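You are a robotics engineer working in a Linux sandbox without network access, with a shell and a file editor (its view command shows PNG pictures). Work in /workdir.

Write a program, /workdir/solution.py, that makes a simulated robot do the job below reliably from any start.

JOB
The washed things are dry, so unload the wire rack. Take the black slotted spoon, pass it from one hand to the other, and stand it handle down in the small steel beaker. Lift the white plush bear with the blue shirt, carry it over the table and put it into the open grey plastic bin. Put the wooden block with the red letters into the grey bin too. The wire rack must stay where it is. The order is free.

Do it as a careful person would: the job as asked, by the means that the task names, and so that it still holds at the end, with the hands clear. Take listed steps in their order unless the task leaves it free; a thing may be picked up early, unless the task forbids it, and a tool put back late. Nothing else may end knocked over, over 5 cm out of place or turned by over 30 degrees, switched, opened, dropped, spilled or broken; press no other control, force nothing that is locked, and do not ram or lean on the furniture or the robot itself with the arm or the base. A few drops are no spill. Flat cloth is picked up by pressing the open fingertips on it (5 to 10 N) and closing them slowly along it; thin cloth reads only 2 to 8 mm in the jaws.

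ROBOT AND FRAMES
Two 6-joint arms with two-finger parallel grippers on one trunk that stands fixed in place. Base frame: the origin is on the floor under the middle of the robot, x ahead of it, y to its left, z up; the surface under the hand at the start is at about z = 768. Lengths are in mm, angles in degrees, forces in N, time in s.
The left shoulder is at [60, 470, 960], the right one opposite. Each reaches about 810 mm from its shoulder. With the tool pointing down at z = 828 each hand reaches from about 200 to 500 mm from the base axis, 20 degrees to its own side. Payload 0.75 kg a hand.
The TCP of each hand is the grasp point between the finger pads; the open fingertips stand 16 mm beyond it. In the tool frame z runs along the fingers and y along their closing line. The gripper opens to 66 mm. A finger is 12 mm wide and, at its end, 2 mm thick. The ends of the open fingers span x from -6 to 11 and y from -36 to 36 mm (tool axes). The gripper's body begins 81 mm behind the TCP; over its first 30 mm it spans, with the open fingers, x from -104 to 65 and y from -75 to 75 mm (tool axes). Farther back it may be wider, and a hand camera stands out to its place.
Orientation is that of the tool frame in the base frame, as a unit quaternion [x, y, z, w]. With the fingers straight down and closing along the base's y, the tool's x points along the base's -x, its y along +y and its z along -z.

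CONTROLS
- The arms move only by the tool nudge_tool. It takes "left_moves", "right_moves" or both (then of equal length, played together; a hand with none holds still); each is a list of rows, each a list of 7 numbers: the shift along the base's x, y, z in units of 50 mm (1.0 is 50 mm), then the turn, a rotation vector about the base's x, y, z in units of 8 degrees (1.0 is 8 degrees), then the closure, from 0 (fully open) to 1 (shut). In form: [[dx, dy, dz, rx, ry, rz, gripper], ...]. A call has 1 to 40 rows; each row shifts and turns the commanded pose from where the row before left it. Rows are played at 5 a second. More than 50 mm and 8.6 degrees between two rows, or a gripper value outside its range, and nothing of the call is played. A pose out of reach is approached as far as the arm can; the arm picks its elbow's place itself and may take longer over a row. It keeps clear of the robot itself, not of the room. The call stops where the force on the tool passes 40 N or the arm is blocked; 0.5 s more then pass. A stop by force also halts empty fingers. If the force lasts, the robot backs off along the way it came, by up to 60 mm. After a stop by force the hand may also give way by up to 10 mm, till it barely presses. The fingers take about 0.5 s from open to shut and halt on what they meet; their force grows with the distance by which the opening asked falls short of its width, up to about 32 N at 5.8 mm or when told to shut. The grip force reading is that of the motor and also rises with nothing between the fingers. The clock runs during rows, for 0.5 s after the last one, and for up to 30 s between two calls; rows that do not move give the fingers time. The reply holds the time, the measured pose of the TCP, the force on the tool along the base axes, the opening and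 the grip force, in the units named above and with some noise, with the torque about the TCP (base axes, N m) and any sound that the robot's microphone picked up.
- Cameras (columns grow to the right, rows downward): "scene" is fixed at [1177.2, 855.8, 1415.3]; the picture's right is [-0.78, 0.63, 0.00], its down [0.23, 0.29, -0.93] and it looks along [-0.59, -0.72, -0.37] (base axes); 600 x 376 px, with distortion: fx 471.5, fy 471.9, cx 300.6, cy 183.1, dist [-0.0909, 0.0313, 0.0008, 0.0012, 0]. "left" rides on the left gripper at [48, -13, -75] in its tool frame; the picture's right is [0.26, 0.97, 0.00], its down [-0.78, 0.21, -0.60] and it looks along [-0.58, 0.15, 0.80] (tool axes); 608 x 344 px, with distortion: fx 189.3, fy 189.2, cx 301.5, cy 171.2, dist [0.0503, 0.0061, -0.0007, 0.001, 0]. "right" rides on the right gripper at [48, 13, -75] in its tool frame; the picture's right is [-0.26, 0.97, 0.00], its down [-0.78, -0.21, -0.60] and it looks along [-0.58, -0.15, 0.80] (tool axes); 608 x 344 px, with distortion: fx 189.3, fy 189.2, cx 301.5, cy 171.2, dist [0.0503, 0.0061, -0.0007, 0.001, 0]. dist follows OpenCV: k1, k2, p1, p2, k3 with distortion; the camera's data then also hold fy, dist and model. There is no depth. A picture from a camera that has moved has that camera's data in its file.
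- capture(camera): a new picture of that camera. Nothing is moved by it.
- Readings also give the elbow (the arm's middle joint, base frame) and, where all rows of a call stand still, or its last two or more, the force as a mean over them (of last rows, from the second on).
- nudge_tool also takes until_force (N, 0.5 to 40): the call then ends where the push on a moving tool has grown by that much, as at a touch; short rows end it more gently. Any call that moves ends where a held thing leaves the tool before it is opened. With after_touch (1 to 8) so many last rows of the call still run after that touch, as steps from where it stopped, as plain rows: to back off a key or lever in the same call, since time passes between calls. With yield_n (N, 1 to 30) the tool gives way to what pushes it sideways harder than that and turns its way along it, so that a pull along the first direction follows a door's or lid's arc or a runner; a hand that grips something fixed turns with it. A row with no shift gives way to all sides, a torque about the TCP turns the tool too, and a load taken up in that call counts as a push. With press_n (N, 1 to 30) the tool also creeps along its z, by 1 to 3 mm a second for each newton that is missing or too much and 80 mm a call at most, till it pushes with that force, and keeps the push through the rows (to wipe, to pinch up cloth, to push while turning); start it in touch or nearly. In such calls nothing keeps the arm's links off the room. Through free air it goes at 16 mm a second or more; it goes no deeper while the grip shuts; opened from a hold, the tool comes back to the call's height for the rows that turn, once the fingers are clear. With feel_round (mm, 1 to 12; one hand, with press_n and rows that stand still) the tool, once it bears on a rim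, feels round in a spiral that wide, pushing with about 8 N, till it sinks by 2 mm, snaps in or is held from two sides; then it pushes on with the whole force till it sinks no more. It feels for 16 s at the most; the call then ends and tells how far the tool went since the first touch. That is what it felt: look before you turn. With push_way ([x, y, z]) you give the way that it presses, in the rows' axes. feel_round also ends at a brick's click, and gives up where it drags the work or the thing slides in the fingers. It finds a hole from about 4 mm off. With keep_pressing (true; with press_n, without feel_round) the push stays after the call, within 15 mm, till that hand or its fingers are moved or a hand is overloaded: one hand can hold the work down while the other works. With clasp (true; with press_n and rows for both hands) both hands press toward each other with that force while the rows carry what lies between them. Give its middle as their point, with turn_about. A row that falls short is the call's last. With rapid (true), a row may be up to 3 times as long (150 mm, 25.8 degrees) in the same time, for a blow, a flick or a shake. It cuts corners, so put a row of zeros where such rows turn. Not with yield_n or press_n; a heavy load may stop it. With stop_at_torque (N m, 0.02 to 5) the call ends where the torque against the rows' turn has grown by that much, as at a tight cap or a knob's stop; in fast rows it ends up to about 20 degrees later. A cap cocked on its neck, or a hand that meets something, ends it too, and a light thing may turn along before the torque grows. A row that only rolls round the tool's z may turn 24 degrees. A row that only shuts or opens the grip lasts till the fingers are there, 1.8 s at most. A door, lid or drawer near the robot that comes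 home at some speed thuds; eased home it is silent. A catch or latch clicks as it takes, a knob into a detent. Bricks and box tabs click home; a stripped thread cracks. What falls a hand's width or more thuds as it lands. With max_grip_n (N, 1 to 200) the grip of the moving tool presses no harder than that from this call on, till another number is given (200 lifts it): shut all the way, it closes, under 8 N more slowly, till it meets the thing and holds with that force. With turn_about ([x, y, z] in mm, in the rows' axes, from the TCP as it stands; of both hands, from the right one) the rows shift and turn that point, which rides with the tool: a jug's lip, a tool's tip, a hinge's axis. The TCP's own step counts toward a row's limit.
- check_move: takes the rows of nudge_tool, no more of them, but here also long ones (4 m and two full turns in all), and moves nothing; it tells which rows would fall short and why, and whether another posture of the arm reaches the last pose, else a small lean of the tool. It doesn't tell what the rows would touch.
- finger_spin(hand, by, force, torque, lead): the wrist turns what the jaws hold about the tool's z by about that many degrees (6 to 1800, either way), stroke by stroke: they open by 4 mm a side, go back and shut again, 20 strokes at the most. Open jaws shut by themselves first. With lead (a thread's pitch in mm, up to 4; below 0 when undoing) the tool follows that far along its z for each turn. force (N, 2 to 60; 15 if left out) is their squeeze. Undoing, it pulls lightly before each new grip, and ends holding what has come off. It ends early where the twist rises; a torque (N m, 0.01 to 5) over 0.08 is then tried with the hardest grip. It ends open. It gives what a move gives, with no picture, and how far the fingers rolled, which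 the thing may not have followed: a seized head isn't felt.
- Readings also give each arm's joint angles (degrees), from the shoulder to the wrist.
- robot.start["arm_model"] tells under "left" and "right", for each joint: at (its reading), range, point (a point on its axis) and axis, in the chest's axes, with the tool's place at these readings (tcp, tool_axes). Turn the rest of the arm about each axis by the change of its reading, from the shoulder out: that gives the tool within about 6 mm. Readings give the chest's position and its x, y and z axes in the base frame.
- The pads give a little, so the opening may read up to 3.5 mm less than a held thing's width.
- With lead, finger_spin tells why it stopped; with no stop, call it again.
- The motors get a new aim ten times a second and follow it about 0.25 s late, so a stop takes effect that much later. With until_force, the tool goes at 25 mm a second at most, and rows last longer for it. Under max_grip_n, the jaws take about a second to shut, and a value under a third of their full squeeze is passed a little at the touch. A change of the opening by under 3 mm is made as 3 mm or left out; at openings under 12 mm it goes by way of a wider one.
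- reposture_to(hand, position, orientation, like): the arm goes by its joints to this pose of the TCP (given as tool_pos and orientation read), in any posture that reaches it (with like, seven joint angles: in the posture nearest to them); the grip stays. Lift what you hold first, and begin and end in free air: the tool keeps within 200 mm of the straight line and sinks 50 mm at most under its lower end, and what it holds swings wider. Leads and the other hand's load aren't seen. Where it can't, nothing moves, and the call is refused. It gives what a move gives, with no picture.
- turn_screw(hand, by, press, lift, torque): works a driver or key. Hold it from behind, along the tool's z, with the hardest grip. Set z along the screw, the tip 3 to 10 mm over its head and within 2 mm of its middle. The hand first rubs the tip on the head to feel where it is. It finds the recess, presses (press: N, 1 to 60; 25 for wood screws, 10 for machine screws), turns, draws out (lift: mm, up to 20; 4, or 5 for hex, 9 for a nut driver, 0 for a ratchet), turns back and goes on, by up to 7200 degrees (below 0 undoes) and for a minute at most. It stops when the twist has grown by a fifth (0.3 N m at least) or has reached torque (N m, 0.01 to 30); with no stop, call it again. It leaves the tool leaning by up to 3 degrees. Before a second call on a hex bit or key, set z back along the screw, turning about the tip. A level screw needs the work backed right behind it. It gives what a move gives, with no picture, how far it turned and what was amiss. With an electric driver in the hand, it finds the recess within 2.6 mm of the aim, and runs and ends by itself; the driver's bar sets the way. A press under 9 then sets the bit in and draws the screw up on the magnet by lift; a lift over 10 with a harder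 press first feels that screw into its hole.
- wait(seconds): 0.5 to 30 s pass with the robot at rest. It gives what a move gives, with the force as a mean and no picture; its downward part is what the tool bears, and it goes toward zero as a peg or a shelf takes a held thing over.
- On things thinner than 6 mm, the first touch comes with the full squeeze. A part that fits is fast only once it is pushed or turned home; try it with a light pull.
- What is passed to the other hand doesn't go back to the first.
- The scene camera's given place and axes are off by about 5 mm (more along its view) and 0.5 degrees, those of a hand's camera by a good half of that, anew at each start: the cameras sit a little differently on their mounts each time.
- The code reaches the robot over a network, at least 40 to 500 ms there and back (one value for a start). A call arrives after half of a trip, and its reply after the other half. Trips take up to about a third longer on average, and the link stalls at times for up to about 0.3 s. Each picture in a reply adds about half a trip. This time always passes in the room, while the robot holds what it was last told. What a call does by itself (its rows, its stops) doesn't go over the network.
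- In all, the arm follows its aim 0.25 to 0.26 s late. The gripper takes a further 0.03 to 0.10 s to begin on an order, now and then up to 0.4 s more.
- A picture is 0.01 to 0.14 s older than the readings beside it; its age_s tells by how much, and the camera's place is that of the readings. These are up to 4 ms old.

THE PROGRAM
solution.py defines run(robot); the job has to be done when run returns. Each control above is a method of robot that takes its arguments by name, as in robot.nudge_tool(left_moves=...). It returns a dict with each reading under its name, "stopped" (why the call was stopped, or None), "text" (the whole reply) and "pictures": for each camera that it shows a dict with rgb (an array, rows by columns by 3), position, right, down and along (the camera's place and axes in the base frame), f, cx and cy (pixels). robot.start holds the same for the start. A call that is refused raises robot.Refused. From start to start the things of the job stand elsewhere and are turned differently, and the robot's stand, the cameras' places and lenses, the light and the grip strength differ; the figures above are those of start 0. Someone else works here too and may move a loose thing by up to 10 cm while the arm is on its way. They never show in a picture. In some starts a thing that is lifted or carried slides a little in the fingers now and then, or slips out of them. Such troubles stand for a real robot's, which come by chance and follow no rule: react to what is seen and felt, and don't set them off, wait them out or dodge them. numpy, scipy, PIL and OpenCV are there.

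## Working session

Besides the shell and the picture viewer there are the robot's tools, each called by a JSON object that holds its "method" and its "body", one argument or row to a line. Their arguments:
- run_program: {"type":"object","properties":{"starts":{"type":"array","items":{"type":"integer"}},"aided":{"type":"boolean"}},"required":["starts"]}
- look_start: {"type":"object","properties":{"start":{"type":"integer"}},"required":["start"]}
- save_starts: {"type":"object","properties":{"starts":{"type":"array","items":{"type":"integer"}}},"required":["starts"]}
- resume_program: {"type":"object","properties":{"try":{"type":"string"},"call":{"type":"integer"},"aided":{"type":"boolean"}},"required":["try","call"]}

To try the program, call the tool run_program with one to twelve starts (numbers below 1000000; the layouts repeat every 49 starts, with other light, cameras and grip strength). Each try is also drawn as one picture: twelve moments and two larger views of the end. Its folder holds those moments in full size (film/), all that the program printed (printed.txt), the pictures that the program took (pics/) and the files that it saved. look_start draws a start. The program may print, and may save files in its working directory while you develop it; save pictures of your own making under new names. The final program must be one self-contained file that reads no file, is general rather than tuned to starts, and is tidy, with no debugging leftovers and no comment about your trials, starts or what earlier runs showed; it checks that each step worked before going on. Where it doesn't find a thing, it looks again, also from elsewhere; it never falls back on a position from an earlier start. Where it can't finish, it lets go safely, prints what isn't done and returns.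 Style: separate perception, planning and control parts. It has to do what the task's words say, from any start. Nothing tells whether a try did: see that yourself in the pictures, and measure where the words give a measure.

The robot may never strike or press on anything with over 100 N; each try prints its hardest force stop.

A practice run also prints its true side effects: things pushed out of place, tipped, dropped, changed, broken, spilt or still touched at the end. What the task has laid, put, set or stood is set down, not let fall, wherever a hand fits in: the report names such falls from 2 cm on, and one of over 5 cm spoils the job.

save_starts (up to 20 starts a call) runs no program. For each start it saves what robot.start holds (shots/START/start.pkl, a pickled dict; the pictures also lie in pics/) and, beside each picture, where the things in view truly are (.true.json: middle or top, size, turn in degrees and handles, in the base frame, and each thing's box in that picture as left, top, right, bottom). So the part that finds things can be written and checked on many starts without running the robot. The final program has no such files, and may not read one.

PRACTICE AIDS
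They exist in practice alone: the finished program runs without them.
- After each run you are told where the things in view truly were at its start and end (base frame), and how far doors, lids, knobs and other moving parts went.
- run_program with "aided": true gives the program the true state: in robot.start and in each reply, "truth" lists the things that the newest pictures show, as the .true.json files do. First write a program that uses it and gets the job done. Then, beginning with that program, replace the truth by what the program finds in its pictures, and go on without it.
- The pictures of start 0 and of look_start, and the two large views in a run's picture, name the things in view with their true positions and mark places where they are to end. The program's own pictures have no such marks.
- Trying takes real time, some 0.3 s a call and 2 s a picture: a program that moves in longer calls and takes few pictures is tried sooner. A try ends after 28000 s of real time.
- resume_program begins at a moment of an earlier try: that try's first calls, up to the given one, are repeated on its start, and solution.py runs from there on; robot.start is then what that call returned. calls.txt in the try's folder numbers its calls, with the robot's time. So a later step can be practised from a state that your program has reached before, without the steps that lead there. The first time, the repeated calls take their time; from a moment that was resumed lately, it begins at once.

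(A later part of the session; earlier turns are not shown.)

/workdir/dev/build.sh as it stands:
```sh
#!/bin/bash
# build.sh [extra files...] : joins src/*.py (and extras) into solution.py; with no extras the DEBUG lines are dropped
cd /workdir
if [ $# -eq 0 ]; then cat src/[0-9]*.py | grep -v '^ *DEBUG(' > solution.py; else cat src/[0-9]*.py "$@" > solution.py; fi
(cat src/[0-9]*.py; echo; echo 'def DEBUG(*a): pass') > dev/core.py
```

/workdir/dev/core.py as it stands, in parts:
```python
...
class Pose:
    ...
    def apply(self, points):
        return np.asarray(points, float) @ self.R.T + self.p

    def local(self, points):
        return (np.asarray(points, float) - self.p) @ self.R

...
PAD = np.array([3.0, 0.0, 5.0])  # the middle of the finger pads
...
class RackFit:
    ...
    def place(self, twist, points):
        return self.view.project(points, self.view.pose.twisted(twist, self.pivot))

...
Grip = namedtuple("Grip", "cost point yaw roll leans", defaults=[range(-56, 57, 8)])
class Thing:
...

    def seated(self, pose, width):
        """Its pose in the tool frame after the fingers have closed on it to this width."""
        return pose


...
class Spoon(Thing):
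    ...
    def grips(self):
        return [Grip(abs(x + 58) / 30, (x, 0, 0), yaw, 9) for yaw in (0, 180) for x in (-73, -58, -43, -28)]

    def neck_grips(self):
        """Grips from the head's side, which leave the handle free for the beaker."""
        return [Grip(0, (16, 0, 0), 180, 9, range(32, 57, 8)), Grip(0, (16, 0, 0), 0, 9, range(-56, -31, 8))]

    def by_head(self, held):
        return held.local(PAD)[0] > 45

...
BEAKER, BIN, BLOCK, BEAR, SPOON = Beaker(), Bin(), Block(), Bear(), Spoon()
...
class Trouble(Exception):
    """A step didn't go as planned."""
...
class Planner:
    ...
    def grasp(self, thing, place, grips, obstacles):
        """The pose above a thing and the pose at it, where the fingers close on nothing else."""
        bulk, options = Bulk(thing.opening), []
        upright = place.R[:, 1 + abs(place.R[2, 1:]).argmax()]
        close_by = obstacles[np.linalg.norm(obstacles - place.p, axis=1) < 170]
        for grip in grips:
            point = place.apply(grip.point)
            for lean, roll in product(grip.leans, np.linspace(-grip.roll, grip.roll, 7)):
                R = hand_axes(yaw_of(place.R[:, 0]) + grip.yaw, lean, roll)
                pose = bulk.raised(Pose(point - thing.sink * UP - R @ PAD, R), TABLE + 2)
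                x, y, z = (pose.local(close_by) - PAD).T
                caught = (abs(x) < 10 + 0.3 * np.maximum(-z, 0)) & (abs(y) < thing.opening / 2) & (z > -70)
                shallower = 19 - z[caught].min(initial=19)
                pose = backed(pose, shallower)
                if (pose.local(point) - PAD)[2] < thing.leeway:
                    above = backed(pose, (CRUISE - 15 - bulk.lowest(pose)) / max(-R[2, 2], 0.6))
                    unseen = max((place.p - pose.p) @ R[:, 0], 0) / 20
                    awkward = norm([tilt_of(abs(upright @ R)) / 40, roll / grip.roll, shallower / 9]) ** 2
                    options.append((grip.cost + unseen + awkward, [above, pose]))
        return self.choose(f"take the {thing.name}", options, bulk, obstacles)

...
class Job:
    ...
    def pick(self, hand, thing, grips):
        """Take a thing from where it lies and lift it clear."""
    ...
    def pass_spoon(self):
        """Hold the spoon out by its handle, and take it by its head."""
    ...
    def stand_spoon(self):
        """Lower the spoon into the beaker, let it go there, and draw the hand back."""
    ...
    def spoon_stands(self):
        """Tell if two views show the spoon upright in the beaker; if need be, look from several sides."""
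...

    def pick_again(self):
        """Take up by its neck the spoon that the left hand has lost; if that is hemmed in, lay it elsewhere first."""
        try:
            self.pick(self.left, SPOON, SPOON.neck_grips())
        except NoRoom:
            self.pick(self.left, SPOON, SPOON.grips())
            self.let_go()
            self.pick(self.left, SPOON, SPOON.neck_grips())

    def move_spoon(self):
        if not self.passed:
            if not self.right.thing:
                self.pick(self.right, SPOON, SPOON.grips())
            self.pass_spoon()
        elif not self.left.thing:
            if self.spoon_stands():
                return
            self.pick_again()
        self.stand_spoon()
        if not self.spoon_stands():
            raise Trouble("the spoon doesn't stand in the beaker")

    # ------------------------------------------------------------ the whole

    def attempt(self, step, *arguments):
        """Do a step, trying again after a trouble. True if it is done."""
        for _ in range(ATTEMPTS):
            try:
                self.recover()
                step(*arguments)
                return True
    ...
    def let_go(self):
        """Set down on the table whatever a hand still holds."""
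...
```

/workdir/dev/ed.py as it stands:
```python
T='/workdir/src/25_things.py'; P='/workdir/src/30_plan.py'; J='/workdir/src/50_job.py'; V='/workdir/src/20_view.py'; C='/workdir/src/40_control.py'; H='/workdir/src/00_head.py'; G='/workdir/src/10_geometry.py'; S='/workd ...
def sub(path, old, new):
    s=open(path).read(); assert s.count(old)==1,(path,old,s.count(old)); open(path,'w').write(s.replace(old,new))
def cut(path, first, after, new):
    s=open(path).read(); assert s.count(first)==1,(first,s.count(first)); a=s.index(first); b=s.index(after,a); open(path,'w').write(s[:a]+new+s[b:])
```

```bash
cd /workdir && python - <<'EOF'
import sys; sys.path.insert(0,'dev')
from ed import *
sub(T,'''for yaw in (0, 180) for x in (-73, -58, -43, -28)]''','''for yaw in (0, 180) for x in range(-88, -27, 15)]''')
sub(T,'''[Grip(0, (16, 0, 0), 180, 9, range(32, 57, 8)), Grip(0, (16, 0, 0), 0, 9, range(-56, -31, 8))]''',
      '''[Grip(-1.5, (16, 0, 0), 180, 9, range(32, 57, 8)), Grip(-1.5, (16, 0, 0), 0, 9, range(-56, -31, 8))]''')
sub(P,'''        for grip in grips:
            point = place.apply(grip.point)
''','''        askew = [grip._replace(cost=grip.cost + 1.5 + abs(skew) / 30, yaw=grip.yaw + skew, roll=24)
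                 for grip in grips for skew in range(-30, 31, 15)]
        for grip in grips + askew:
            point = place.apply(grip.point)
''')
cut(J,'''    def pick_again(self''','''    # ------------------------------------------------------------ the whole''','''    def move_spoon(self):
        """Bring the spoon from wherever it is into the beaker. Once it is passed, only the left hand takes it."""
        if not self.passed:
            if not self.right.thing:
                self.pick(self.right, SPOON, SPOON.grips())
            self.pass_spoon()
        elif not self.left.thing:
            if self.spoon_stands():
                return
            self.pick(self.left, SPOON, SPOON.neck_grips() + SPOON.grips())
        if SPOON.by_handle(self.left.held):
            self.let_go()
            self.pick(self.left, SPOON, SPOON.neck_grips())
        self.stand_spoon()
        if not self.spoon_stands():
            raise Trouble("the spoon doesn't stand in the beaker")

''')
sub(T,'''    def seated(self, pose, width):
        if self.by_head(pose):''','''    def by_handle(self, held):
        return held.local(PAD)[0] < 0

    def seated(self, pose, width):
        if self.by_head(pose):''')
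EOF
cat > /tmp/plan.py <<'EOF'
PLAN = {
 37: [('drop','spoon','left',0.0)],
 42: [('drop','spoon','left',0.0)],
 49: [('drop','spoon','left',0.6)],
 52: [('drop','spoon','left',0.8)],
 53: [('drop','spoon','left',0.3)],
 54: [('drop','spoon','left',0.5)],
}
EOF
dev/build.sh dev/logwrap.py dev/faults.py /tmp/plan.py && python -c "import solution"; timeout 560 python dev/fake.py "range(0,49,16)" 2>&1 | cut -c1-420
```

```text
0 [ 567. -461.] out 0.0 0.0 | look 1.4/40/15@500 | take 0.6/13/16 tip20 [ 2. -0. -3.] | rise 0.1/20/16 | set 0.2/17/16 | look 1.4/40/55@574 | take 1.4/11/27 tip2 [0. 0. 2.] | rise 0.4/23/27 | set 2.0/11/8 | take 1.1/14/9 tip9 [-59.   0.   3.] | rise 3.1/8/9 | take 0.1/40/69 | flip1 [400.  10. 966.] | reach 0.3/40/17 | look 1.2/40/45 | cam-mouth [ -56. -320.  232.] | route gap 40 3.8s
16 [ 522. -527.] out 0.0 0.0 | look 1.4/40/15@500 | take 0.6/13/16 tip20 [ 2. -0. -3.] | rise 0.1/20/16 | set 0.2/17/16 | look 1.6/40/55@574 | take 1.4/11/27 tip2 [0. 0. 2.] | rise 0.4/23/27 | set 2.0/11/8 | take 1.1/14/9 tip9 [-59.   0.   3.] | rise 3.1/8/9 | take 0.1/40/69 | flip1 [400.  10. 966.] | reach 0.3/40/18 | look 1.0/40/30 | cam-mouth [-129. -224.  309.] | route gap 40 3.8s
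32 [ 465. -415.] out 0.0 0.0 | look 1.5/40/15@500 | take 0.6/13/16 tip20 [ 2. -0. -3.] | rise 0.1/20/16 | set 0.3/20/8 | look 0.8/40/55@463 | take 2.6/11/30 tip2 [0. 0. 5.] | rise 0.8/23/30 | set 2.2/8/8 | take 1.1/12/6 tip8 [-58.   1.   1.] | rise 3.0/7/6 | take 0.1/40/69 | flip1 [400.  10. 966.] | reach 0.3/40/15 | look 1.1/40/45 | cam-mouth [-162. -281.  232.] | route gap 40 4.1s
48 [ 409. -443.] out 0.0 0.0 | look 1.6/40/15@500 | take 0.6/13/16 tip20 [ 2.  0. -3.] | rise 0.1/20/16 | set 0.4/20/8 | look 1.0/40/55@463 | take 1.5/11/27 tip2 [0. 0. 2.] | rise 0.5/23/27 | set 2.0/9/8 | take 1.1/15/10 tip8 [-59.   1.   2.] | rise 3.9/5/10 | take 0.1/40/69 | flip1 [400.  10. 966.] | reach 0.3/40/17 | look 1.0/40/45 | cam-mouth [ -57. -320.  232.] | route gap 40 4.1s
```

{"method": "run_program", "body": {
  "starts": [37,42,49,52,53,54],
  "aided": true
}}

```text
start 37: the program ran to its end; ended at 455 s after 172 calls; force stops 0; side effects: none; picture: runs/023_start37/film.png
truly, at the start (base frame, mm): slotted spoon middle [291.0, -96.0, 779.0], turned -84.0 degrees; steel beaker top [397.0, 199.0, 771.0], turned 158.0 degrees; plush toy middle [476.0, -174.0, 802.0]; grey toy bin top [345.0, -472.0, 772.0], turned 88.0 degrees; letter block middle [482.0, -35.0, 785.0], turned -90.0 degrees; steel beaker middle [397.0, 199.0, 818.0], turned 158.0 degrees; wire rack middle [422.0, -115.0, 823.0], turned -91.0 degrees; grey toy bin middle [345.0, -472.0, 805.0], turned 88.0 degrees
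truly, at the end (base frame, mm): slotted spoon middle [416.0, 210.0, 870.0], turned -63.0 degrees; steel beaker top [397.0, 199.0, 771.0], turned 158.0 degrees; plush toy middle [346.0, -461.0, 802.0]; letter block middle [335.0, -560.0, 789.0], turned 176.0 degrees; steel beaker middle [397.0, 199.0, 818.0], turned 158.0 degrees; wire rack middle [421.0, -123.0, 823.0], turned -94.0 degrees
truly, parts that move: latch of network plug A turns from 0 (shut) to 4 (open) degrees: -0 at the start, -0 to -0 on the way, -0 at the end
    FAULT plan 37 [('drop', 'spoon', 'left', 0.0)]
    FAULT drop spoon left [485.1  89.5 968.5]
    [99] text: heard: thud
[100] Trouble: the spoon has slipped out of the left hand
    [128] TRUTH slotted spoon [567.0, 405.0, 811.0] -> [560.0, 398.0, 773.0] 13.0 89
  [152 422s] rack moved [ 0.   0.  -2.4  0.2 -8.3  0. ]
[172] All done.

start 42: the program ran to its end; ended at 507 s after 196 calls; force stops 0; side effects: none; picture: runs/023_start42/film.png
truly, at the start (base frame, mm): slotted spoon middle [291.0, -46.0, 779.0], turned -84.0 degrees; steel beaker top [420.0, 232.0, 771.0], turned -178.0 degrees; plush toy middle [476.0, -124.0, 802.0]; grey toy bin top [426.0, -421.0, 772.0], turned -123.0 degrees; letter block middle [482.0, 15.0, 785.0], turned -90.0 degrees; steel beaker middle [420.0, 232.0, 818.0], turned -178.0 degrees; wire rack middle [422.0, -65.0, 823.0], turned -91.0 degrees; grey toy bin middle [426.0, -421.0, 805.0], turned -123.0 degrees
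truly, at the end (base frame, mm): slotted spoon middle [423.0, 250.0, 870.0], turned -156.0 degrees; steel beaker top [420.0, 232.0, 771.0], turned -178.0 degrees; plush toy middle [438.0, -414.0, 801.0]; steel beaker middle [420.0, 232.0, 818.0], turned -178.0 degrees; wire rack middle [422.0, -65.0, 823.0], turned -91.0 degrees
    FAULT plan 42 [('drop', 'spoon', 'left', 0.0)]
    FAULT drop spoon left [411.1  79.4 996.1]
    [97] text: heard: thud
[98] Trouble: the spoon has slipped out of the left hand
[106] Trouble: the left hand has no room or reach to take the spoon
[127] Trouble: the left hand has missed the spoon
    [191] TRUTH slotted spoon [421.0, 225.0, 880.0] -> [423.0, 250.0, 870.0] -156.0 22
[196] All done.

start 49: the program ran to its end; ended at 442 s after 191 calls; force stops 0; side effects: none; picture: runs/023_start49/film.png
truly, at the start (base frame, mm): slotted spoon middle [341.0, -96.0, 779.0], turned -84.0 degrees; steel beaker top [426.0, 205.0, 771.0], turned 82.0 degrees; plush toy middle [526.0, -174.0, 802.0]; grey toy bin top [567.0, -461.0, 772.0], turned -147.0 degrees; letter block middle [532.0, -35.0, 785.0], turned -90.0 degrees; wire rack middle [472.0, -115.0, 823.0], turned -91.0 degrees; steel beaker middle [426.0, 205.0, 818.0], turned 82.0 degrees
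truly, at the end (base frame, mm): slotted spoon middle [423.0, 184.0, 869.0], turned -166.0 degrees; steel beaker top [426.0, 205.0, 771.0], turned 82.0 degrees; plush toy middle [561.0, -442.0, 801.0]; grey toy bin top [567.0, -461.0, 772.0], turned -147.0 degrees; letter block middle [498.0, -512.0, 789.0], turned 124.0 degrees; steel beaker middle [426.0, 205.0, 818.0], turned 82.0 degrees; wire rack middle [472.0, -115.0, 823.0], turned -91.0 degrees
truly, parts that move: latch of network plug A turns from 0 (shut) to 4 (open) degrees: -0 at the start, -0 to -0 on the way, -0 at the end
    FAULT plan 49 [('drop', 'spoon', 'left', 0.6)]
    FAULT drop spoon left [ 437.6  141.9 1089. ]
    [112] text: heard: thud
[113] Trouble: the spoon has slipped out of the left hand
[143] Trouble: the left hand has no room or reach to take the spoon
    [153] TRUTH slotted spoon [459.0, 391.0, 773.0] -> [514.0, 388.0, 773.0] -144.0 91
[191] All done.

start 52: the program ran to its end; ended at 318 s after 182 calls; force stops 0; side effects: none; picture: runs/023_start52/film.png
truly, at the start (base frame, mm): slotted spoon middle [291.0, -96.0, 779.0], turned -84.0 degrees; steel beaker top [407.0, 124.0, 771.0], turned -42.0 degrees; plush toy middle [476.0, -174.0, 802.0]; grey toy bin top [526.0, -456.0, 772.0], turned -115.0 degrees; letter block middle [482.0, -35.0, 785.0], turned -90.0 degrees; steel beaker middle [407.0, 124.0, 818.0], turned -42.0 degrees; wire rack middle [422.0, -115.0, 823.0], turned -91.0 degrees; grey toy bin middle [526.0, -456.0, 805.0], turned -115.0 degrees
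truly, at the end (base frame, mm): slotted spoon middle [415.0, -299.0, 773.0], turned -67.0 degrees; steel beaker top [407.0, 124.0, 771.0], turned -42.0 degrees; plush toy middle [517.0, -437.0, 801.0]; letter block middle [502.0, -545.0, 789.0], turned 154.0 degrees; grey toy bin middle [526.0, -456.0, 805.0], turned -115.0 degrees; wire rack middle [422.0, -115.0, 823.0], turned -91.0 degrees; steel beaker middle [407.0, 124.0, 818.0], turned -42.0 degrees
truly, parts that move: latch of network plug A turns from 0 (shut) to 4 (open) degrees: -0 at the start, -0 to -0 on the way, -0 at the end
    FAULT plan 52 [('drop', 'spoon', 'left', 0.8)]
[102] Trouble: something keeps the left hand from the spoon
[120] Trouble: something keeps the left hand from the spoon
[138] Trouble: something keeps the left hand from the spoon
[156] Trouble: something keeps the left hand from the spoon
[174] Trouble: something keeps the left hand from the spoon
    [180] TRUTH slotted spoon [419.0, -318.0, 843.0] -> [415.0, -299.0, 773.0] -67.0 91
    [180] text: heard: thud
[182] Not done: spoon into the beaker

start 53: the program ran to its end; ended at 422 s after 137 calls; force stops 0; side effects: slotted spoon was dropped, not set down; picture: runs/023_start53/film.png
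truly, at the start (base frame, mm): slotted spoon middle [291.0, -96.0, 779.0], turned -84.0 degrees; steel beaker top [490.0, 145.0, 771.0], turned -70.0 degrees; plush toy middle [476.0, -174.0, 802.0]; letter block middle [482.0, -35.0, 785.0], turned -90.0 degrees; wire rack middle [422.0, -115.0, 823.0], turned -91.0 degrees; steel beaker middle [490.0, 145.0, 818.0], turned -70.0 degrees
truly, at the end (base frame, mm): slotted spoon middle [423.0, -40.0, 785.0], turned 172.0 degrees; steel beaker top [490.0, 145.0, 771.0], turned -70.0 degrees; plush toy middle [489.0, -529.0, 802.0]; letter block middle [494.0, -629.0, 789.0], turned -173.0 degrees; wire rack middle [433.0, -117.0, 823.0], turned -96.0 degrees; steel beaker middle [490.0, 145.0, 818.0], turned -70.0 degrees; grey toy bin middle [489.0, -546.0, 805.0], turned 91.0 degrees
truly, parts that move: latch of network plug A turns from 0 (shut) to 4 (open) degrees: -0 at the start, -0 to -0 on the way, -0 at the end
    FAULT plan 53 [('drop', 'spoon', 'left', 0.3)]
    FAULT drop spoon left [ 402.3   90.  1029.1]
[101] Trouble: the spoon has slipped out of the left hand
[109] Trouble: the left hand has no room or reach to take the spoon
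[115] Trouble: the left hand has no room or reach to take the spoon
[121] Trouble: the left hand has no room or reach to take the spoon
    [133] TRUTH wire rack [422.0, -115.0, 823.0] -> [433.0, -117.0, 823.0] -96.0 0
[134] Trouble: the left hand has no room or reach to rise
[137] Not done: spoon into the beaker

start 54: the program ran to its end; ended at 401 s after 141 calls; force stops 0; side effects: none; picture: runs/023_start54/film.png
truly, at the start (base frame, mm): slotted spoon middle [291.0, -96.0, 779.0], turned -84.0 degrees; steel beaker top [434.0, 101.0, 771.0], turned 72.0 degrees; plush toy middle [476.0, -174.0, 802.0]; grey toy bin top [318.0, -492.0, 772.0], turned -102.0 degrees; letter block middle [482.0, -35.0, 785.0], turned -90.0 degrees; steel beaker middle [434.0, 101.0, 818.0], turned 72.0 degrees; wire rack middle [422.0, -115.0, 823.0], turned -91.0 degrees; grey toy bin middle [318.0, -492.0, 805.0], turned -102.0 degrees
truly, at the end (base frame, mm): slotted spoon middle [364.0, 29.0, 778.0], turned 161.0 degrees; steel beaker top [434.0, 101.0, 771.0], turned 72.0 degrees; plush toy middle [327.0, -482.0, 802.0]; steel beaker middle [434.0, 101.0, 818.0], turned 72.0 degrees; wire rack middle [418.0, -115.0, 823.0], turned -89.0 degrees; grey toy bin middle [318.0, -492.0, 805.0], turned -102.0 degrees
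    FAULT plan 54 [('drop', 'spoon', 'left', 0.5)]
    FAULT drop spoon left [ 394.4   98.4 1070.9]
[105] Trouble: the spoon has slipped out of the left hand
    [122] text: heard: thud
[122] Trouble: the spoon has slipped out of the left hand
[129] Trouble: the left hand has no room or reach to take the spoon
[135] Trouble: the left hand has no room or reach to take the spoon
[141] Trouble: the left hand has no room or reach to take the spoon
[141] Not done: spoon into the beaker
```

```bash
cd /workdir && cat runs/023_start52/printed.txt | head -60 && wc -l src/* && tail -n 150 runs/023_start52/debug.txt | cut -c1-220
```

```text
    FAULT plan 52 [('drop', 'spoon', 'left', 0.8)]
[102] Trouble: something keeps the left hand from the spoon
[120] Trouble: something keeps the left hand from the spoon
[138] Trouble: something keeps the left hand from the spoon
[156] Trouble: something keeps the left hand from the spoon
[174] Trouble: something keeps the left hand from the spoon
    [180] TRUTH slotted spoon [419.0, -318.0, 843.0] -> [415.0, -299.0, 773.0] -67.0 91
    [180] text: heard: thud
[182] Not done: spoon into the beaker
   23 src/00_head.py
  114 src/10_geometry.py
   58 src/15_shapes.py
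  345 src/20_view.py
  317 src/25_things.py
  221 src/30_plan.py
  188 src/40_control.py
  436 src/50_job.py
 1702 total
    FAULT plan 52 [('drop', 'spoon', 'left', 0.8)]
  [8 12s] hint bear c 0.84 s 1.00 v 1.00 sure [ 448.8 -179.7  803.7] err [ 1.5 -2.1  1.7 -1.9]
  [8 12s] hint block c 0.33 s 1.02 v 0.98 fits [453.9 -38.6 781.9] err [ 1.6 -0.1 -3.1  0.9]
  [8 12s] hint spoon c 0.85 s 0.66 v 0.66 fits [ 270.3 -101.1  776.9] err [ 4.9 -0.4 -4.7  1. ]
  [8 12s] hint bin c 0.86 s 0.69 v 0.71 fits [ 500.7 -460.9  843. ] err [ 1.4 -1.7  0.  -0.5]
  [10 24s] spot bin c 0.80 s 0.90 v 0.94 sure [ 496.8 -457.   843. ] err [-2.5  2.2  0.  -0. ]
  [10 24s] hint beaker c 1.00 s 1.00 v 1.00 sure [373.8 121.1 868. ] err [-2.3  1.2  0.   0. ]
    [11] stopped: stopped in row 9 (left hand): the arm was blocked; the commanded pose is now the measured one
  [13 30s] spot beaker c 0.97 s 1.00 v 1.00 sure [375.7 122.5 868. ] err [-0.5  2.6  0.   0. ]
  [16 34s] spot bear c 0.81 s 1.00 v 0.94 sure [ 447.1 -178.2  806.9] err [-0.2 -0.6  4.9  3. ]
  [16 34s] spot bin c 0.57 s 0.94 v 0.93 sure [ 502.1 -461.5  843. ] err [ 2.8 -2.2  0.  -0.1]
  [16 34s] take the bear right cost 0.8 gap 12 [ 35  47  84   6  34 -28] z [ 20  20 -96]
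  [19 42s] confirm bear c 0.74 s 0.90 v 0.93 sure [ 448.2 -179.   810.1] err [ 0.9 -1.4  8.1 -3.9]
  [23 48s] confirm bear c 0.77 s 0.79 v 0.83 sure [ 447.1 -180.5  810.8] err [-0.2 -2.9  8.8 -2.7]
  [24 52s] eased right [-0.   0.2 -0.   0.4 -0.3  1.1] F [-12.5  -9.3   4.5]
    [25] TRUTH plush toy [476.0, -173.0, 801.0] -> [479.0, -173.0, 801.0] None None
  [25 54s] took right width 9.8 [ 5.7  0.4 -1.2]
  [27 61s] set the bear down right cost 0.3 gap 20 [  0  47  84  10  48 -75] z [  5  13 -99]
  [34 68s] hint bin c 0.32 s 0.90 v 0.99 fits [ 499.7 -465.5  843. ] err [ 0.3 -6.3  0.  -0.9]
  [36 77s] eased right [-0.  -0.9 -0.2  1.5  0.5 -1. ] F [ 4.7 -1.6  9.6]
    [37] TRUTH plush toy [525.0, -443.0, 798.0] -> [524.0, -441.0, 801.0] None None
    [38] TRUTH plush toy [524.0, -441.0, 801.0] -> [518.0, -438.0, 802.0] None None
  [41 86s] spot bear c 0.74 s 1.00 v 0.99 sure [ 495.1 -444.2  806. ] err [ 4.9 -3.9  5.   1.2]
  [44 92s] spot block c 0.79 s 0.89 v 1.00 sure [453.6 -37.4 783.3] err [ 1.3  1.1 -1.7  0.2]
  [44 92s] take the block right cost 0.9 gap 12 [  46   28   50    4   51 -137] z [ 13  21 -97]
  [47 100s] confirm block c 0.82 s 0.84 v 1.00 sure [453.2 -37.5 782.4] err [ 0.9  1.  -2.6  0.2]
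  [51 106s] confirm block c 0.97 s 0.80 v 1.00 sure [452.8 -36.6 780.4] err [ 0.6  1.9 -4.6  1. ]
  [53 111s] eased right [-0.2 -0.2 -0.3 -0.9  1.  -0. ] F [-14.7 -16.7   4.1]
    [54] TRUTH letter block [482.0, -35.0, 785.0] -> [482.0, -31.0, 787.0] -89.0 7
  [54 113s] took right width 33.6 [ 1.5  0.  12.9]
  [56 119s] set the block down right cost 0.6 gap 13 [ -6  46  83  -9  53 -65] z [ -6 -13 -99]
  [63 130s] hint bin c 0.83 s 0.53 v 0.54 fits [ 502.9 -458.8  843. ] err [3.6 0.4 0.  0.3]
  [65 139s] eased right [ 0.   0.   0.1 -2.8 -0.8 -3.1] F [-1.9  0.5  5.5]
  [70 147s] spot block c 0.91 s 0.88 v 1.00 sure [ 480.7 -547.5  785.3] err [ 4.7  0.9 -3.7 -0. ]
  [73 153s] spot spoon c 0.63 s 0.84 v 1.00 sure [ 269.4 -100.3  781.9] err [4.1 0.1 0.3 0. ]
  [73 153s] spot beaker c 0.99 s 1.00 v 1.00 sure [374.3 120.4 868. ] err [-1.8  0.5  0.   0. ]
  [73 153s] take the spoon right cost 0.7 gap 13 [  50   40   73    9   58 -140] z [-14   4 -99]
  [76 161s] confirm spoon c 0.59 s 0.93 v 1.00 fits [ 270.3 -101.9  782.6] err [ 5.  -1.5  0.9  0.8]
  [79 165s] confirm spoon c 0.67 s 0.96 v 1.00 sure [ 268.2 -101.8  783.8] err [ 2.9 -1.4  2.   0.5]
  [81 171s] eased right [ 0.1  0.  -0.1  0.3  0.2 -0.6] F [4.5 4.3 5.2]
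  [82 173s] took right width 9.8 [-52.9   0.   17.8]
  [82 173s] rise right cost 5.4 gap 4 [  48   51   61    8   82 -138] z [-14   4 -99]
  [85 182s] take the spoon over left cost 0.2 gap 40 [ -25   50   86 -106   57   42] z [ 17 -97 -19]
    [98] stopped: stopped in row 2 (left hand): the force on the tool changed by as much as was asked; the commanded pose now lies on the row's line, as far along as th
  [100 210s] eased left [ 28.8 -31.8 -42.1  44.6  24.9  94.1] F [ 7.1 -2.7  5.3]
Trouble: something keeps the left hand from the spoon
  [103 213s] take the spoon over left cost 0.2 gap 40 [-30  63  93 -94  47  30] z [ 17 -92 -35]
  [118 230s] eased left [ 23.4 -24.1 -40.2  89.2  27.4  85.6] F [-10.8   5.1  -9.6]
Trouble: something keeps the left hand from the spoon
  [121 233s] take the spoon over left cost 0.2 gap 40 [-30  63  93 -94  47  30] z [ 17 -92 -35]
  [136 250s] eased left [ 27.8 -18.9 -34.2  78.6  20.9 106.5] F [10.8 -5.9  9.2]
Trouble: something keeps the left hand from the spoon
  [139 253s] take the spoon over left cost 0.2 gap 40 [-30  63  93 -94  47  30] z [ 17 -92 -35]
  [154 270s] eased left [ 30.1 -15.6 -31.   71.1  19.2 114.7] F [12.9 -7.2 13.1]
Trouble: something keeps the left hand from the spoon
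  [157 273s] take the spoon over left cost 0.2 gap 40 [-30  63  93 -94  47  30] z [ 17 -92 -35]
  [161 276s] held spoon c 0.49 s 0.42 v 0.39 fits [400.7  14.6 951.7] err [-1.2  2.  -1.7 -2.8] change [-3.4 -4.4  3.2] tip [42.1  1.2 -5.5] tilt 57/58
  [161 276s] held spoon c 0.63 s 0.50 v 0.53 fits [401.6  20.6 952. ] err [-0.9  7.8 -0.9 -3.5] change [-18.9 -10.9   7.1] tip [40.3  0.8  9.6] tilt 50/58
    [171] stopped: stopped in row 2 (left hand): the force on the tool changed by as much as was asked; the commanded pose now lies on the row's line, as far along as th
  [172 291s] eased left [ 18.2 -23.6 -41.6  58.4  16.9 112. ] F [ 9.4 -5.3  8.1]
Trouble: something keeps the left hand from the spoon
  [175 295s] set the spoon down right cost 3.4 gap 16 [  33   67  104  -41   40 -114] z [ 49 -21 -85]
  [179 312s] eased right [-0.2  0.2 -0.   0.  -0.4 -4. ] F [-9.4 -6.2  0.1]
    [180] TRUTH slotted spoon [419.0, -318.0, 843.0] -> [415.0, -299.0, 773.0] -67.0 91
    [180] text: heard: thud
Not done: spoon into the beaker
cpu 24 s
```

```bash
cd /workdir && cat src/50_job.py
```

```text
# ---------------------------------------------------------------- the job

ATTEMPTS = 5
MOVED, STRAYED = 130, 330  # how far from its last place a thing is sought at first, and at most


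class Job:
    """The right hand empties the rack; the left hand watches the bin for it and takes the spoon over."""

    def __init__(self, robot):
        self.body = Body(robot)
        self.places = self.body.places
        self.right, self.left = (self.body.hands[side] for side in SIDES)
        self.handled, self.passed = set(), False

    # ------------------------------------------------------------ finding things

    def find_landmark(self):
        body = self.body
        for camera in ("scene", "scene", *SIDES):
            if camera in SIDES:
                body.hands[camera].travel(body.hands[camera].plan.lookout(np.zeros(3)))
            found = find_rack(body.look(camera), least=0.22)
            if found:
                body.rack, body.scene_pose = found[0], found[1] if camera == "scene" else None
                return
        raise Trouble("the rack is not to be seen")

    def get_bearings(self):
        """Calibrate both hands on the rack, and find all the things."""
        body = self.body
        views = [body.look(camera) for camera in ("scene", *SIDES)]
        self.park(self.left)
        views.append(body.look(self.left.side))
        views.append(self.view_from(self.right, body.rack.apply(RACK_POINTS * [1, 1, 0]), 400, BIN.leans))
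        for thing in (BEAR, BLOCK, SPOON):
            seen = find(thing, views, body.rack.p, 220)
            DEBUG("hint", thing, seen)
            if seen.fits:
                self.places[thing] = seen.pose
            else:
                self.locate(self.right, thing, seen.pose)
        for hand, thing in ((self.right, BIN), (self.left, BEAKER)):
            beside = body.rack.shifted([0, np.sign(hand.plan.shoulder[1]) * 380, thing.rest])
            seen = find(thing, views, beside.p, STRAYED)
            DEBUG("hint", thing, seen)
            self.locate(hand, thing, seen.pose if seen.fits else beside)

    def park(self, hand):
        """Take an empty hand out of the other's way."""
        pose = hand.plan.lookout(self.body.rack.p)
        if not hand.thing and not hand.near(pose, 40):
            hand.travel(pose)

    def view_from(self, hand, points, distance, leans, tried=(), room=NOTHING):
        """Move a hand to where its camera sees these points, and look. room is where the other hand is going to be."""
        body = self.body
        frame = body.view(hand.side, body.robot.start["pictures"][hand.side], own_only=True)
        obstacles, blockers = np.r_[body.obstacles(hand), room], room if len(room) else body.other(hand).skin
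        wish = frame, points, distance, leans, obstacles, blockers, tried
        hand.travel(hand.plan.viewpoint(hand.pose, hand.bulk, body.cruise, *wish))
        return body.look(hand.side)

    def spot(self, thing, views, near, radius=MOVED):
        """Seek a thing in these views and note its place; False if it isn't surely seen."""
        seen = find(thing, views, near, radius)
        DEBUG("spot", thing, seen)
        if seen.sure:
            self.places[thing] = seen.pose
        return seen.sure

    def locate(self, hand, thing, place=None):
        """Look at a thing's last place. If it isn't there, look by turns at the likest match and at unseen ground."""
        place = place or self.places.get(thing) or self.body.rack
        last, tried, sought, distance = at_height(place.p, TABLE), [], [], thing.distance
        ground = last + grid(*[np.arange(-STRAYED, STRAYED + 1, 30)] * 2, [0])
        unseen = sorted(ground[ground[:, 0] > TABLE_FRONT + 40], key=lambda point: norm(point - last))
        for attempt in range(8):
            view = self.view_from(hand, place.apply(thing.skin), distance, thing.leans, tried)
            if self.spot(thing, [view], place.p):
                return view
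            tried.append(hand.pose)
            unseen = [point for point, seen in zip(unseen, view.sees(np.array(unseen))) if not seen] or [last]
            guess = find(thing, [view, self.body.look("scene")], last, STRAYED)
            DEBUG("hint", thing, guess)
            promising = guess.sure or (attempt % 2 == 0 and guess.contrast > thing.clearly / 2)
            if promising and sum(norm(guess.pose.p - other) < 50 for other in sought) < 2:
                place, distance = guess.pose, thing.distance
                sought.append(place.p)
            else:
                place, distance = Pose(unseen[0] + thing.rest * UP), 400
        raise Trouble(f"the {thing.name} is not to be seen")

    def survey(self, hand, thing):
        """Find a thing from several sides, since it may have fallen and lean on something."""
        place, views, tried = self.places[thing], [], []
        beaker = self.places[BEAKER].apply(BEAKER.skin[::5]) if BEAKER in self.places else NOTHING
        for _ in range(6):
            view = self.view_from(hand, place.apply(thing.skin), 1.2 * thing.distance, thing.leans, tried)
            views = views[-2:] + [view.without(beaker)]
            tried.append(hand.pose)
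            seen = max((find(thing, views, place.p, 180, stance) for stance in thing.stances), key=lambda s: s.total)
            DEBUG("spot", thing, seen)
            DEBUG("second", seen.second)
            place = seen.pose if seen.fits else place
            if len(views) > 2 and seen.second > 0.75 * thing.clearly:
                self.places[thing] = place
                return view
        return self.locate(hand, thing)

    def confirm(self, hand, thing, planned):
        """Look at a thing from close by. Gives its shift from the planned place, or None if the plan no longer holds."""
        place = self.places[thing]
        seen = follow(thing, [(self.body.look(hand.side), place)], Pose(), [2, 2, 4, 5, 5, 2])
        DEBUG("confirm", thing, seen, place)
        place = place @ seen.pose
        change = place.minus(planned)
        if not seen.fits or norm(change[3:]) > 15 or abs(change[2]) > 12:
            return None
        self.places[thing] = place
        return flat(change[3:])

    def stays(self, thing, views, seeker):
        """Tell if a thing still is at its place in these views. If it isn't, the seeker finds the new one."""
        last = self.places[thing]
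        seen = find(thing, views, last.p, MOVED)
        DEBUG("hint", thing, seen)
        still = seen.contrast > thing.clearly / 3 and thing.apart(seen.pose, last) < 20
        if seen.sure:
            self.places[thing] = seen.pose
        elif not still:
            self.locate(seeker, thing)
        return still

    def measure_held(self, hand, views, spread):
        """Find how the spoon lies in a hand, unless it is hidden in all these views."""
        sights, pivot = [(view, hand.pose) for view in views], hand.held.local(PAD) * [1, 0, 0]
        if max(view.sees((hand.pose @ hand.held).apply(SPOON.handle)).mean() for view in views) < 0.2:
            return
        seen = follow(SPOON, sights, hand.held, spread, pivot)
        DEBUG("held", SPOON, seen, hand.pose, hand)
        if seen.contrast < 0.75:
            farther = follow(SPOON, sights, hand.held, 2.5 * np.array(spread), pivot)
            DEBUG("held", SPOON, farther, hand.pose, hand)
            if farther.contrast > seen.contrast + 0.05:
                seen = farther
        if not seen.fits:
            raise Trouble(f"the spoon is not to be seen in the {hand.side} hand")
        hand.held = seen.pose

    # ------------------------------------------------------------ taking and putting

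    def pick(self, hand, thing, grips):
        """Take a thing from where it lies and lift it clear."""
        body = self.body
        self.park(body.other(hand))
        for _ in range(3):
            view = self.survey(hand, thing) if thing in self.handled else self.locate(hand, thing)
            self.handled.add(thing)
            for other, place in list(self.places.items()):
                if other is not thing and view.sees(place.apply(other.skin)).mean() > 0.8:
                    self.spot(other, [view], place.p)
            place = self.places[thing]
            above, grip = hand.plan.grasp(thing, place, grips, body.obstacles(hand, but=[thing]))
            hand.travel(above)
            hand.settle(above, within=6, tries=1)
            shift = self.confirm(hand, thing, place)
            if shift is None:
                continue
            hand.creep(backed(grip, 55).shifted(shift), pace=STEADY)
            hand.settle(backed(grip, 55).shifted(shift), tries=2)
            shift = self.confirm(hand, thing, place)
            if shift is not None:
                break
            hand.go(above)
        else:
            raise Trouble(f"the {thing.name} doesn't stay in view")
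        hand.opening = thing.opening
        short = hand.ease(grip.shifted(shift))
        DEBUG("eased", hand, grip.shifted(shift))
        if short > 12:
            raise Trouble(f"something keeps the {hand.side} hand from the {thing.name}")
        hand.take(thing, self.places[thing])
        DEBUG("took", hand)
        self.rise(hand)

    def rise(self, hand):
        """Bring a hand up to the cruising height, if it is below. What would catch on the rack is let go."""
        bulk, now = hand.bulk, hand.pose
        if bulk.lowest(now) > CRUISE - 30:
            return
        try:
            path = hand.plan.lift(now, bulk, (now @ hand.held).R[:, 0], self.body.obstacles(hand))
        except NoRoom:
            if hand.thing is SPOON and bulk.lowest(now) < TABLE + 20:
                self.places[SPOON] = now @ hand.held
                hand.release(SPOON.opening)
                raise
            path = [backed(now, 40), bulk.raised(backed(now, 100), CRUISE)]
        hand.go(*path, pace=SLOW)
        hand.settle(path[-1], within=10, tries=1)

    def set_down(self, hand, above, down):
        """Lower a held thing till it rests, let it go, and draw the hand back."""
        thing = hand.thing
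        short = hand.ease(down.shifted(-3 * UP), within=4)
        DEBUG("eased", hand, down)
        if short > 45:
            raise Trouble(f"something keeps the {thing.name} from coming down")
        self.places[thing] = hand.pose @ hand.held
        hand.release(thing.opening)
        hand.go(above, pace=STEADY)
        hand.release()

    def put_in_bin(self, hand):
        body, thing = self.body, hand.thing
        for attempt in range(4):
            box = self.places[BIN]
            berths = [(at_height(box.apply(spot), TABLE + BIN.floor), yaw_of(box.R[:, 0]) + yaw)
                      for spot, yaw in thing.berths()]
            wish = hand.pose, hand.bulk, thing, hand.held, berths, range(-32, 33, 8)
            try:
                above, down = hand.plan.drop_off(*wish, body.obstacles())
            except NoRoom:
                above, down = hand.plan.drop_off(*wish, body.obstacles(but=[BEAR, BLOCK]))
            hand.travel(above)
            hand.settle(above, within=6, tries=1)
            if attempt == 0:
                self.view_from(self.left, box.apply(BIN.skin), BIN.distance, (30, 45, 55))
            if self.stays(BIN, [body.look(camera) for camera in ("scene", *SIDES)], self.left):
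                hand.creep(above.toward(down, 0.7), pace=STEADY)
                return self.set_down(hand, above, down)
        raise Trouble("the bin doesn't stay in view")

    def stow(self, thing):
        """Bring a thing from the rack into the bin, and see that it lies there."""
        hand = self.right
        if BIN not in self.places:
            self.locate(hand, BIN)
        if hand.thing is not thing:
            self.pick(hand, thing, thing.grips())
        self.put_in_bin(hand)
        self.locate(hand, thing)
        if not BIN.holds(self.places[BIN], self.places[thing].p):
            raise Trouble(f"the {thing.name} is not in the bin")

    # ------------------------------------------------------------ the spoon

    def pass_spoon(self):
        """Hold the spoon out by its handle, and take it by its head."""
        body, giver, taker = self.body, self.right, self.left
        self.park(taker)
        giver.held = SPOON.seated(giver.held, giver.width)
        offer, flip = taker.plan.handover(giver.plan, giver.held, body.obstacles())
        giver.travel(offer)
        taker.travel(taker.plan.receive(giver.pose @ giver.held, flip)[0])
        self.measure_held(giver, [body.look(side) for side in SIDES], [14, 10, 3, 6, 2, 4])
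        spoon = giver.pose @ giver.held
        _, before, grip = taker.plan.receive(spoon, flip)
        try:
            taker.go(backed(grip, 110), before, pace=STEADY)
            taker.settle(before, tries=2)
            DEBUG("look", body, taker.side)
            short = taker.ease(grip, within=3)
            DEBUG("eased", taker, grip)
            DEBUG("look", body, taker.side)
            if short > 12:
                raise Trouble("something keeps the left hand from the spoon")
            taker.take(SPOON, spoon)
        except Trouble:
            taker.go(backed(grip, 110), pace=STEADY)
            raise
        DEBUG("took", taker)
        DEBUG("look", body, taker.side)
        self.passed = True
        giver.release()
        giver.go(backed(giver.pose, 110), pace=STEADY)
        taker.check_hold()
        self.measure_held(taker, [body.look(side) for side in SIDES], [6, 8, 8, 5, 4, 3])

    def carrying(self, spoon):
        """The left hand's pose that gives the spoon this pose from the beaker's mouth."""
        return spoon.shifted(self.places[BEAKER].p) @ self.left.held.inv()

    def line_up(self):
        """Bring the spoon beside the beaker while the right hand watches. Gives the spoon's poses from there on."""
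        body, hand, watcher = self.body, self.left, self.right
        if BEAKER not in self.places:
            self.locate(watcher, BEAKER)
        for _ in range(3):
            beaker = self.places[BEAKER]
            course = hand.plan.insertion(hand.pose, Bulk(hand.width), hand.held, beaker.p, body.obstacles())
            path = [self.carrying(spoon) for spoon in course]
            handles = [(pose @ hand.held).apply(SPOON.pieces[0][::3]) for pose in path[:2]]
            watched = np.concatenate([beaker.apply(BEAKER.skin[::5]), *handles])
            room = np.concatenate([pose.apply(Bulk(hand.width).skin) for pose in path[:3]])
            self.view_from(watcher, watched, 310, (15, 0, 30, 45), room=room)
            hand.travel(path[0])
            hand.settle(path[0], within=6, tries=1)
            views = [body.look(side) for side in SIDES]
            if self.stays(BEAKER, views[:1], watcher):
                self.measure_held(hand, views, [4, 5, 8, 6, 3, 2])
                return course[1:]
        raise Trouble("the beaker doesn't stay in view")

    def hover(self, over):
        """Hold the spoon over the beaker till a new look at both shows them in line."""
        hand = self.left
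        for _ in range(3):
            hand.settle(self.carrying(over))
            DEBUG("eased", hand, self.carrying(over))
            views = [self.body.look(side) for side in SIDES]
            if not self.stays(BEAKER, views[:1], self.right):
                break
            beaker = self.places[BEAKER].apply(BEAKER.skin[::5])
            self.measure_held(hand, [view.without(beaker) for view in views], [2, 2, 3, 3, 1, 1])
            if hand.near(self.carrying(over), 12):
                return
        raise Trouble("the spoon and the beaker don't stay in line")

    def lower(self, over, inside, bottom):
        """Feel the spoon down to the beaker's floor, and see that the beaker is still round it."""
        hand = self.left
        path = [self.carrying(spoon) for spoon in (over, inside, inside.toward(bottom, 0.5), bottom)]
        for step, pose in enumerate(path[1:]):
            short = hand.ease(pose, within=5)
            DEBUG("eased", hand, pose)
            if short > 20:
                hand.creep(*path[step::-1])
                raise Trouble("something keeps the spoon out of the beaker")
        seen = find(BEAKER, [self.body.look(self.right.side)], self.places[BEAKER].p, MOVED)
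        DEBUG("hint", BEAKER, seen)
        if seen.sure and BEAKER.apart(seen.pose, self.places[BEAKER]) > 30:
            hand.creep(*path[::-1])
            raise Trouble("the beaker has been moved")

    def stand_spoon(self):
        """Lower the spoon into the beaker, let it go there, and draw the hand back."""
        hand = self.left
        over, inside, bottom = self.line_up()
        try:
            self.hover(over)
            self.lower(over, inside, bottom)
        except Trouble:
            if hand.thing:
                raise
        self.places[SPOON] = bottom.shifted(self.places[BEAKER].p)
        hand.release()
        hand.go(backed(hand.pose, 60), pace=SLOW)
        hand.go(backed(hand.pose, 40))

    def spoon_stands(self):
        """Tell if two views show the spoon upright in the beaker; if need be, look from several sides."""
        if tilt_of(self.places[SPOON].R[:, 0]) > 45:
            return False
        beaker, tried = self.places[BEAKER], []
        views = [self.body.look(camera) for camera in ("scene", *SIDES)]
        for _ in range(3):
            seen = find_standing(views, beaker)
            DEBUG("stands", SPOON, seen)
            DEBUG("second", seen.second)
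            if seen.second > 0.7:
                return True
            tried.append(self.left.pose)
            views.append(self.view_from(self.left, beaker.apply(BEAKER.skin) + 100 * UP, 280, BEAKER.leans, tried))
        return find_standing(views, beaker).second > 0.7

    def move_spoon(self):
        """Bring the spoon from wherever it is into the beaker. Once it is passed, only the left hand takes it."""
        if not self.passed:
            if not self.right.thing:
                self.pick(self.right, SPOON, SPOON.grips())
            self.pass_spoon()
        elif not self.left.thing:
            if self.spoon_stands():
                return
            self.pick(self.left, SPOON, SPOON.neck_grips() + SPOON.grips())
        if SPOON.by_handle(self.left.held):
            self.let_go()
            self.pick(self.left, SPOON, SPOON.neck_grips())
        self.stand_spoon()
        if not self.spoon_stands():
            raise Trouble("the spoon doesn't stand in the beaker")

    # ------------------------------------------------------------ the whole

    def attempt(self, step, *arguments):
        """Do a step, trying again after a trouble. True if it is done."""
        for _ in range(ATTEMPTS):
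            try:
                self.recover()
                step(*arguments)
                return True
            except (Trouble, self.body.robot.Refused) as trouble:
                print("Trouble:", trouble)
        return False

    def recover(self):
        """Open the empty hands, and bring both up to where they move freely."""
        for hand in (self.left, self.right):
            if not hand.thing and hand.opening < OPENING:
                hand.release()
            if self.body.rack:
                self.rise(hand)

    def let_go(self):
        """Set down on the table whatever a hand still holds."""
        for hand in (self.left, self.right):
            if hand.thing:
                self.park(self.body.other(hand))
                shoulder = hand.plan.shoulder
                spots = grid([400, 480, 560], np.sign(shoulder[1]) * np.arange(0, 500, 80), [TABLE])
                berths = [(spot, yaw_of(shoulder - spot) + yaw) for spot in spots for yaw in (-50, -25, 0, 25, 50)]
                above, down = hand.plan.drop_off(hand.pose, hand.bulk, hand.thing, hand.held, berths,
                                                 range(-60, 61, 30), self.body.obstacles(hand))
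                hand.travel(above)
                self.set_down(hand, above, down)

    def do(self):
        steps = {"bear into the bin": (self.stow, BEAR), "block into the bin": (self.stow, BLOCK),
                 "spoon into the beaker": (self.move_spoon,)}
        undone = list(steps)
        if self.attempt(self.find_landmark):
            self.attempt(self.get_bearings)
            for name, step in steps.items():
                if self.attempt(*step):
                    undone.remove(name)
                elif not self.attempt(self.let_go):
                    break
        print("Not done: " + ", ".join(undone) if undone else "All done.")


def run(robot):
    Job(robot).do()
```

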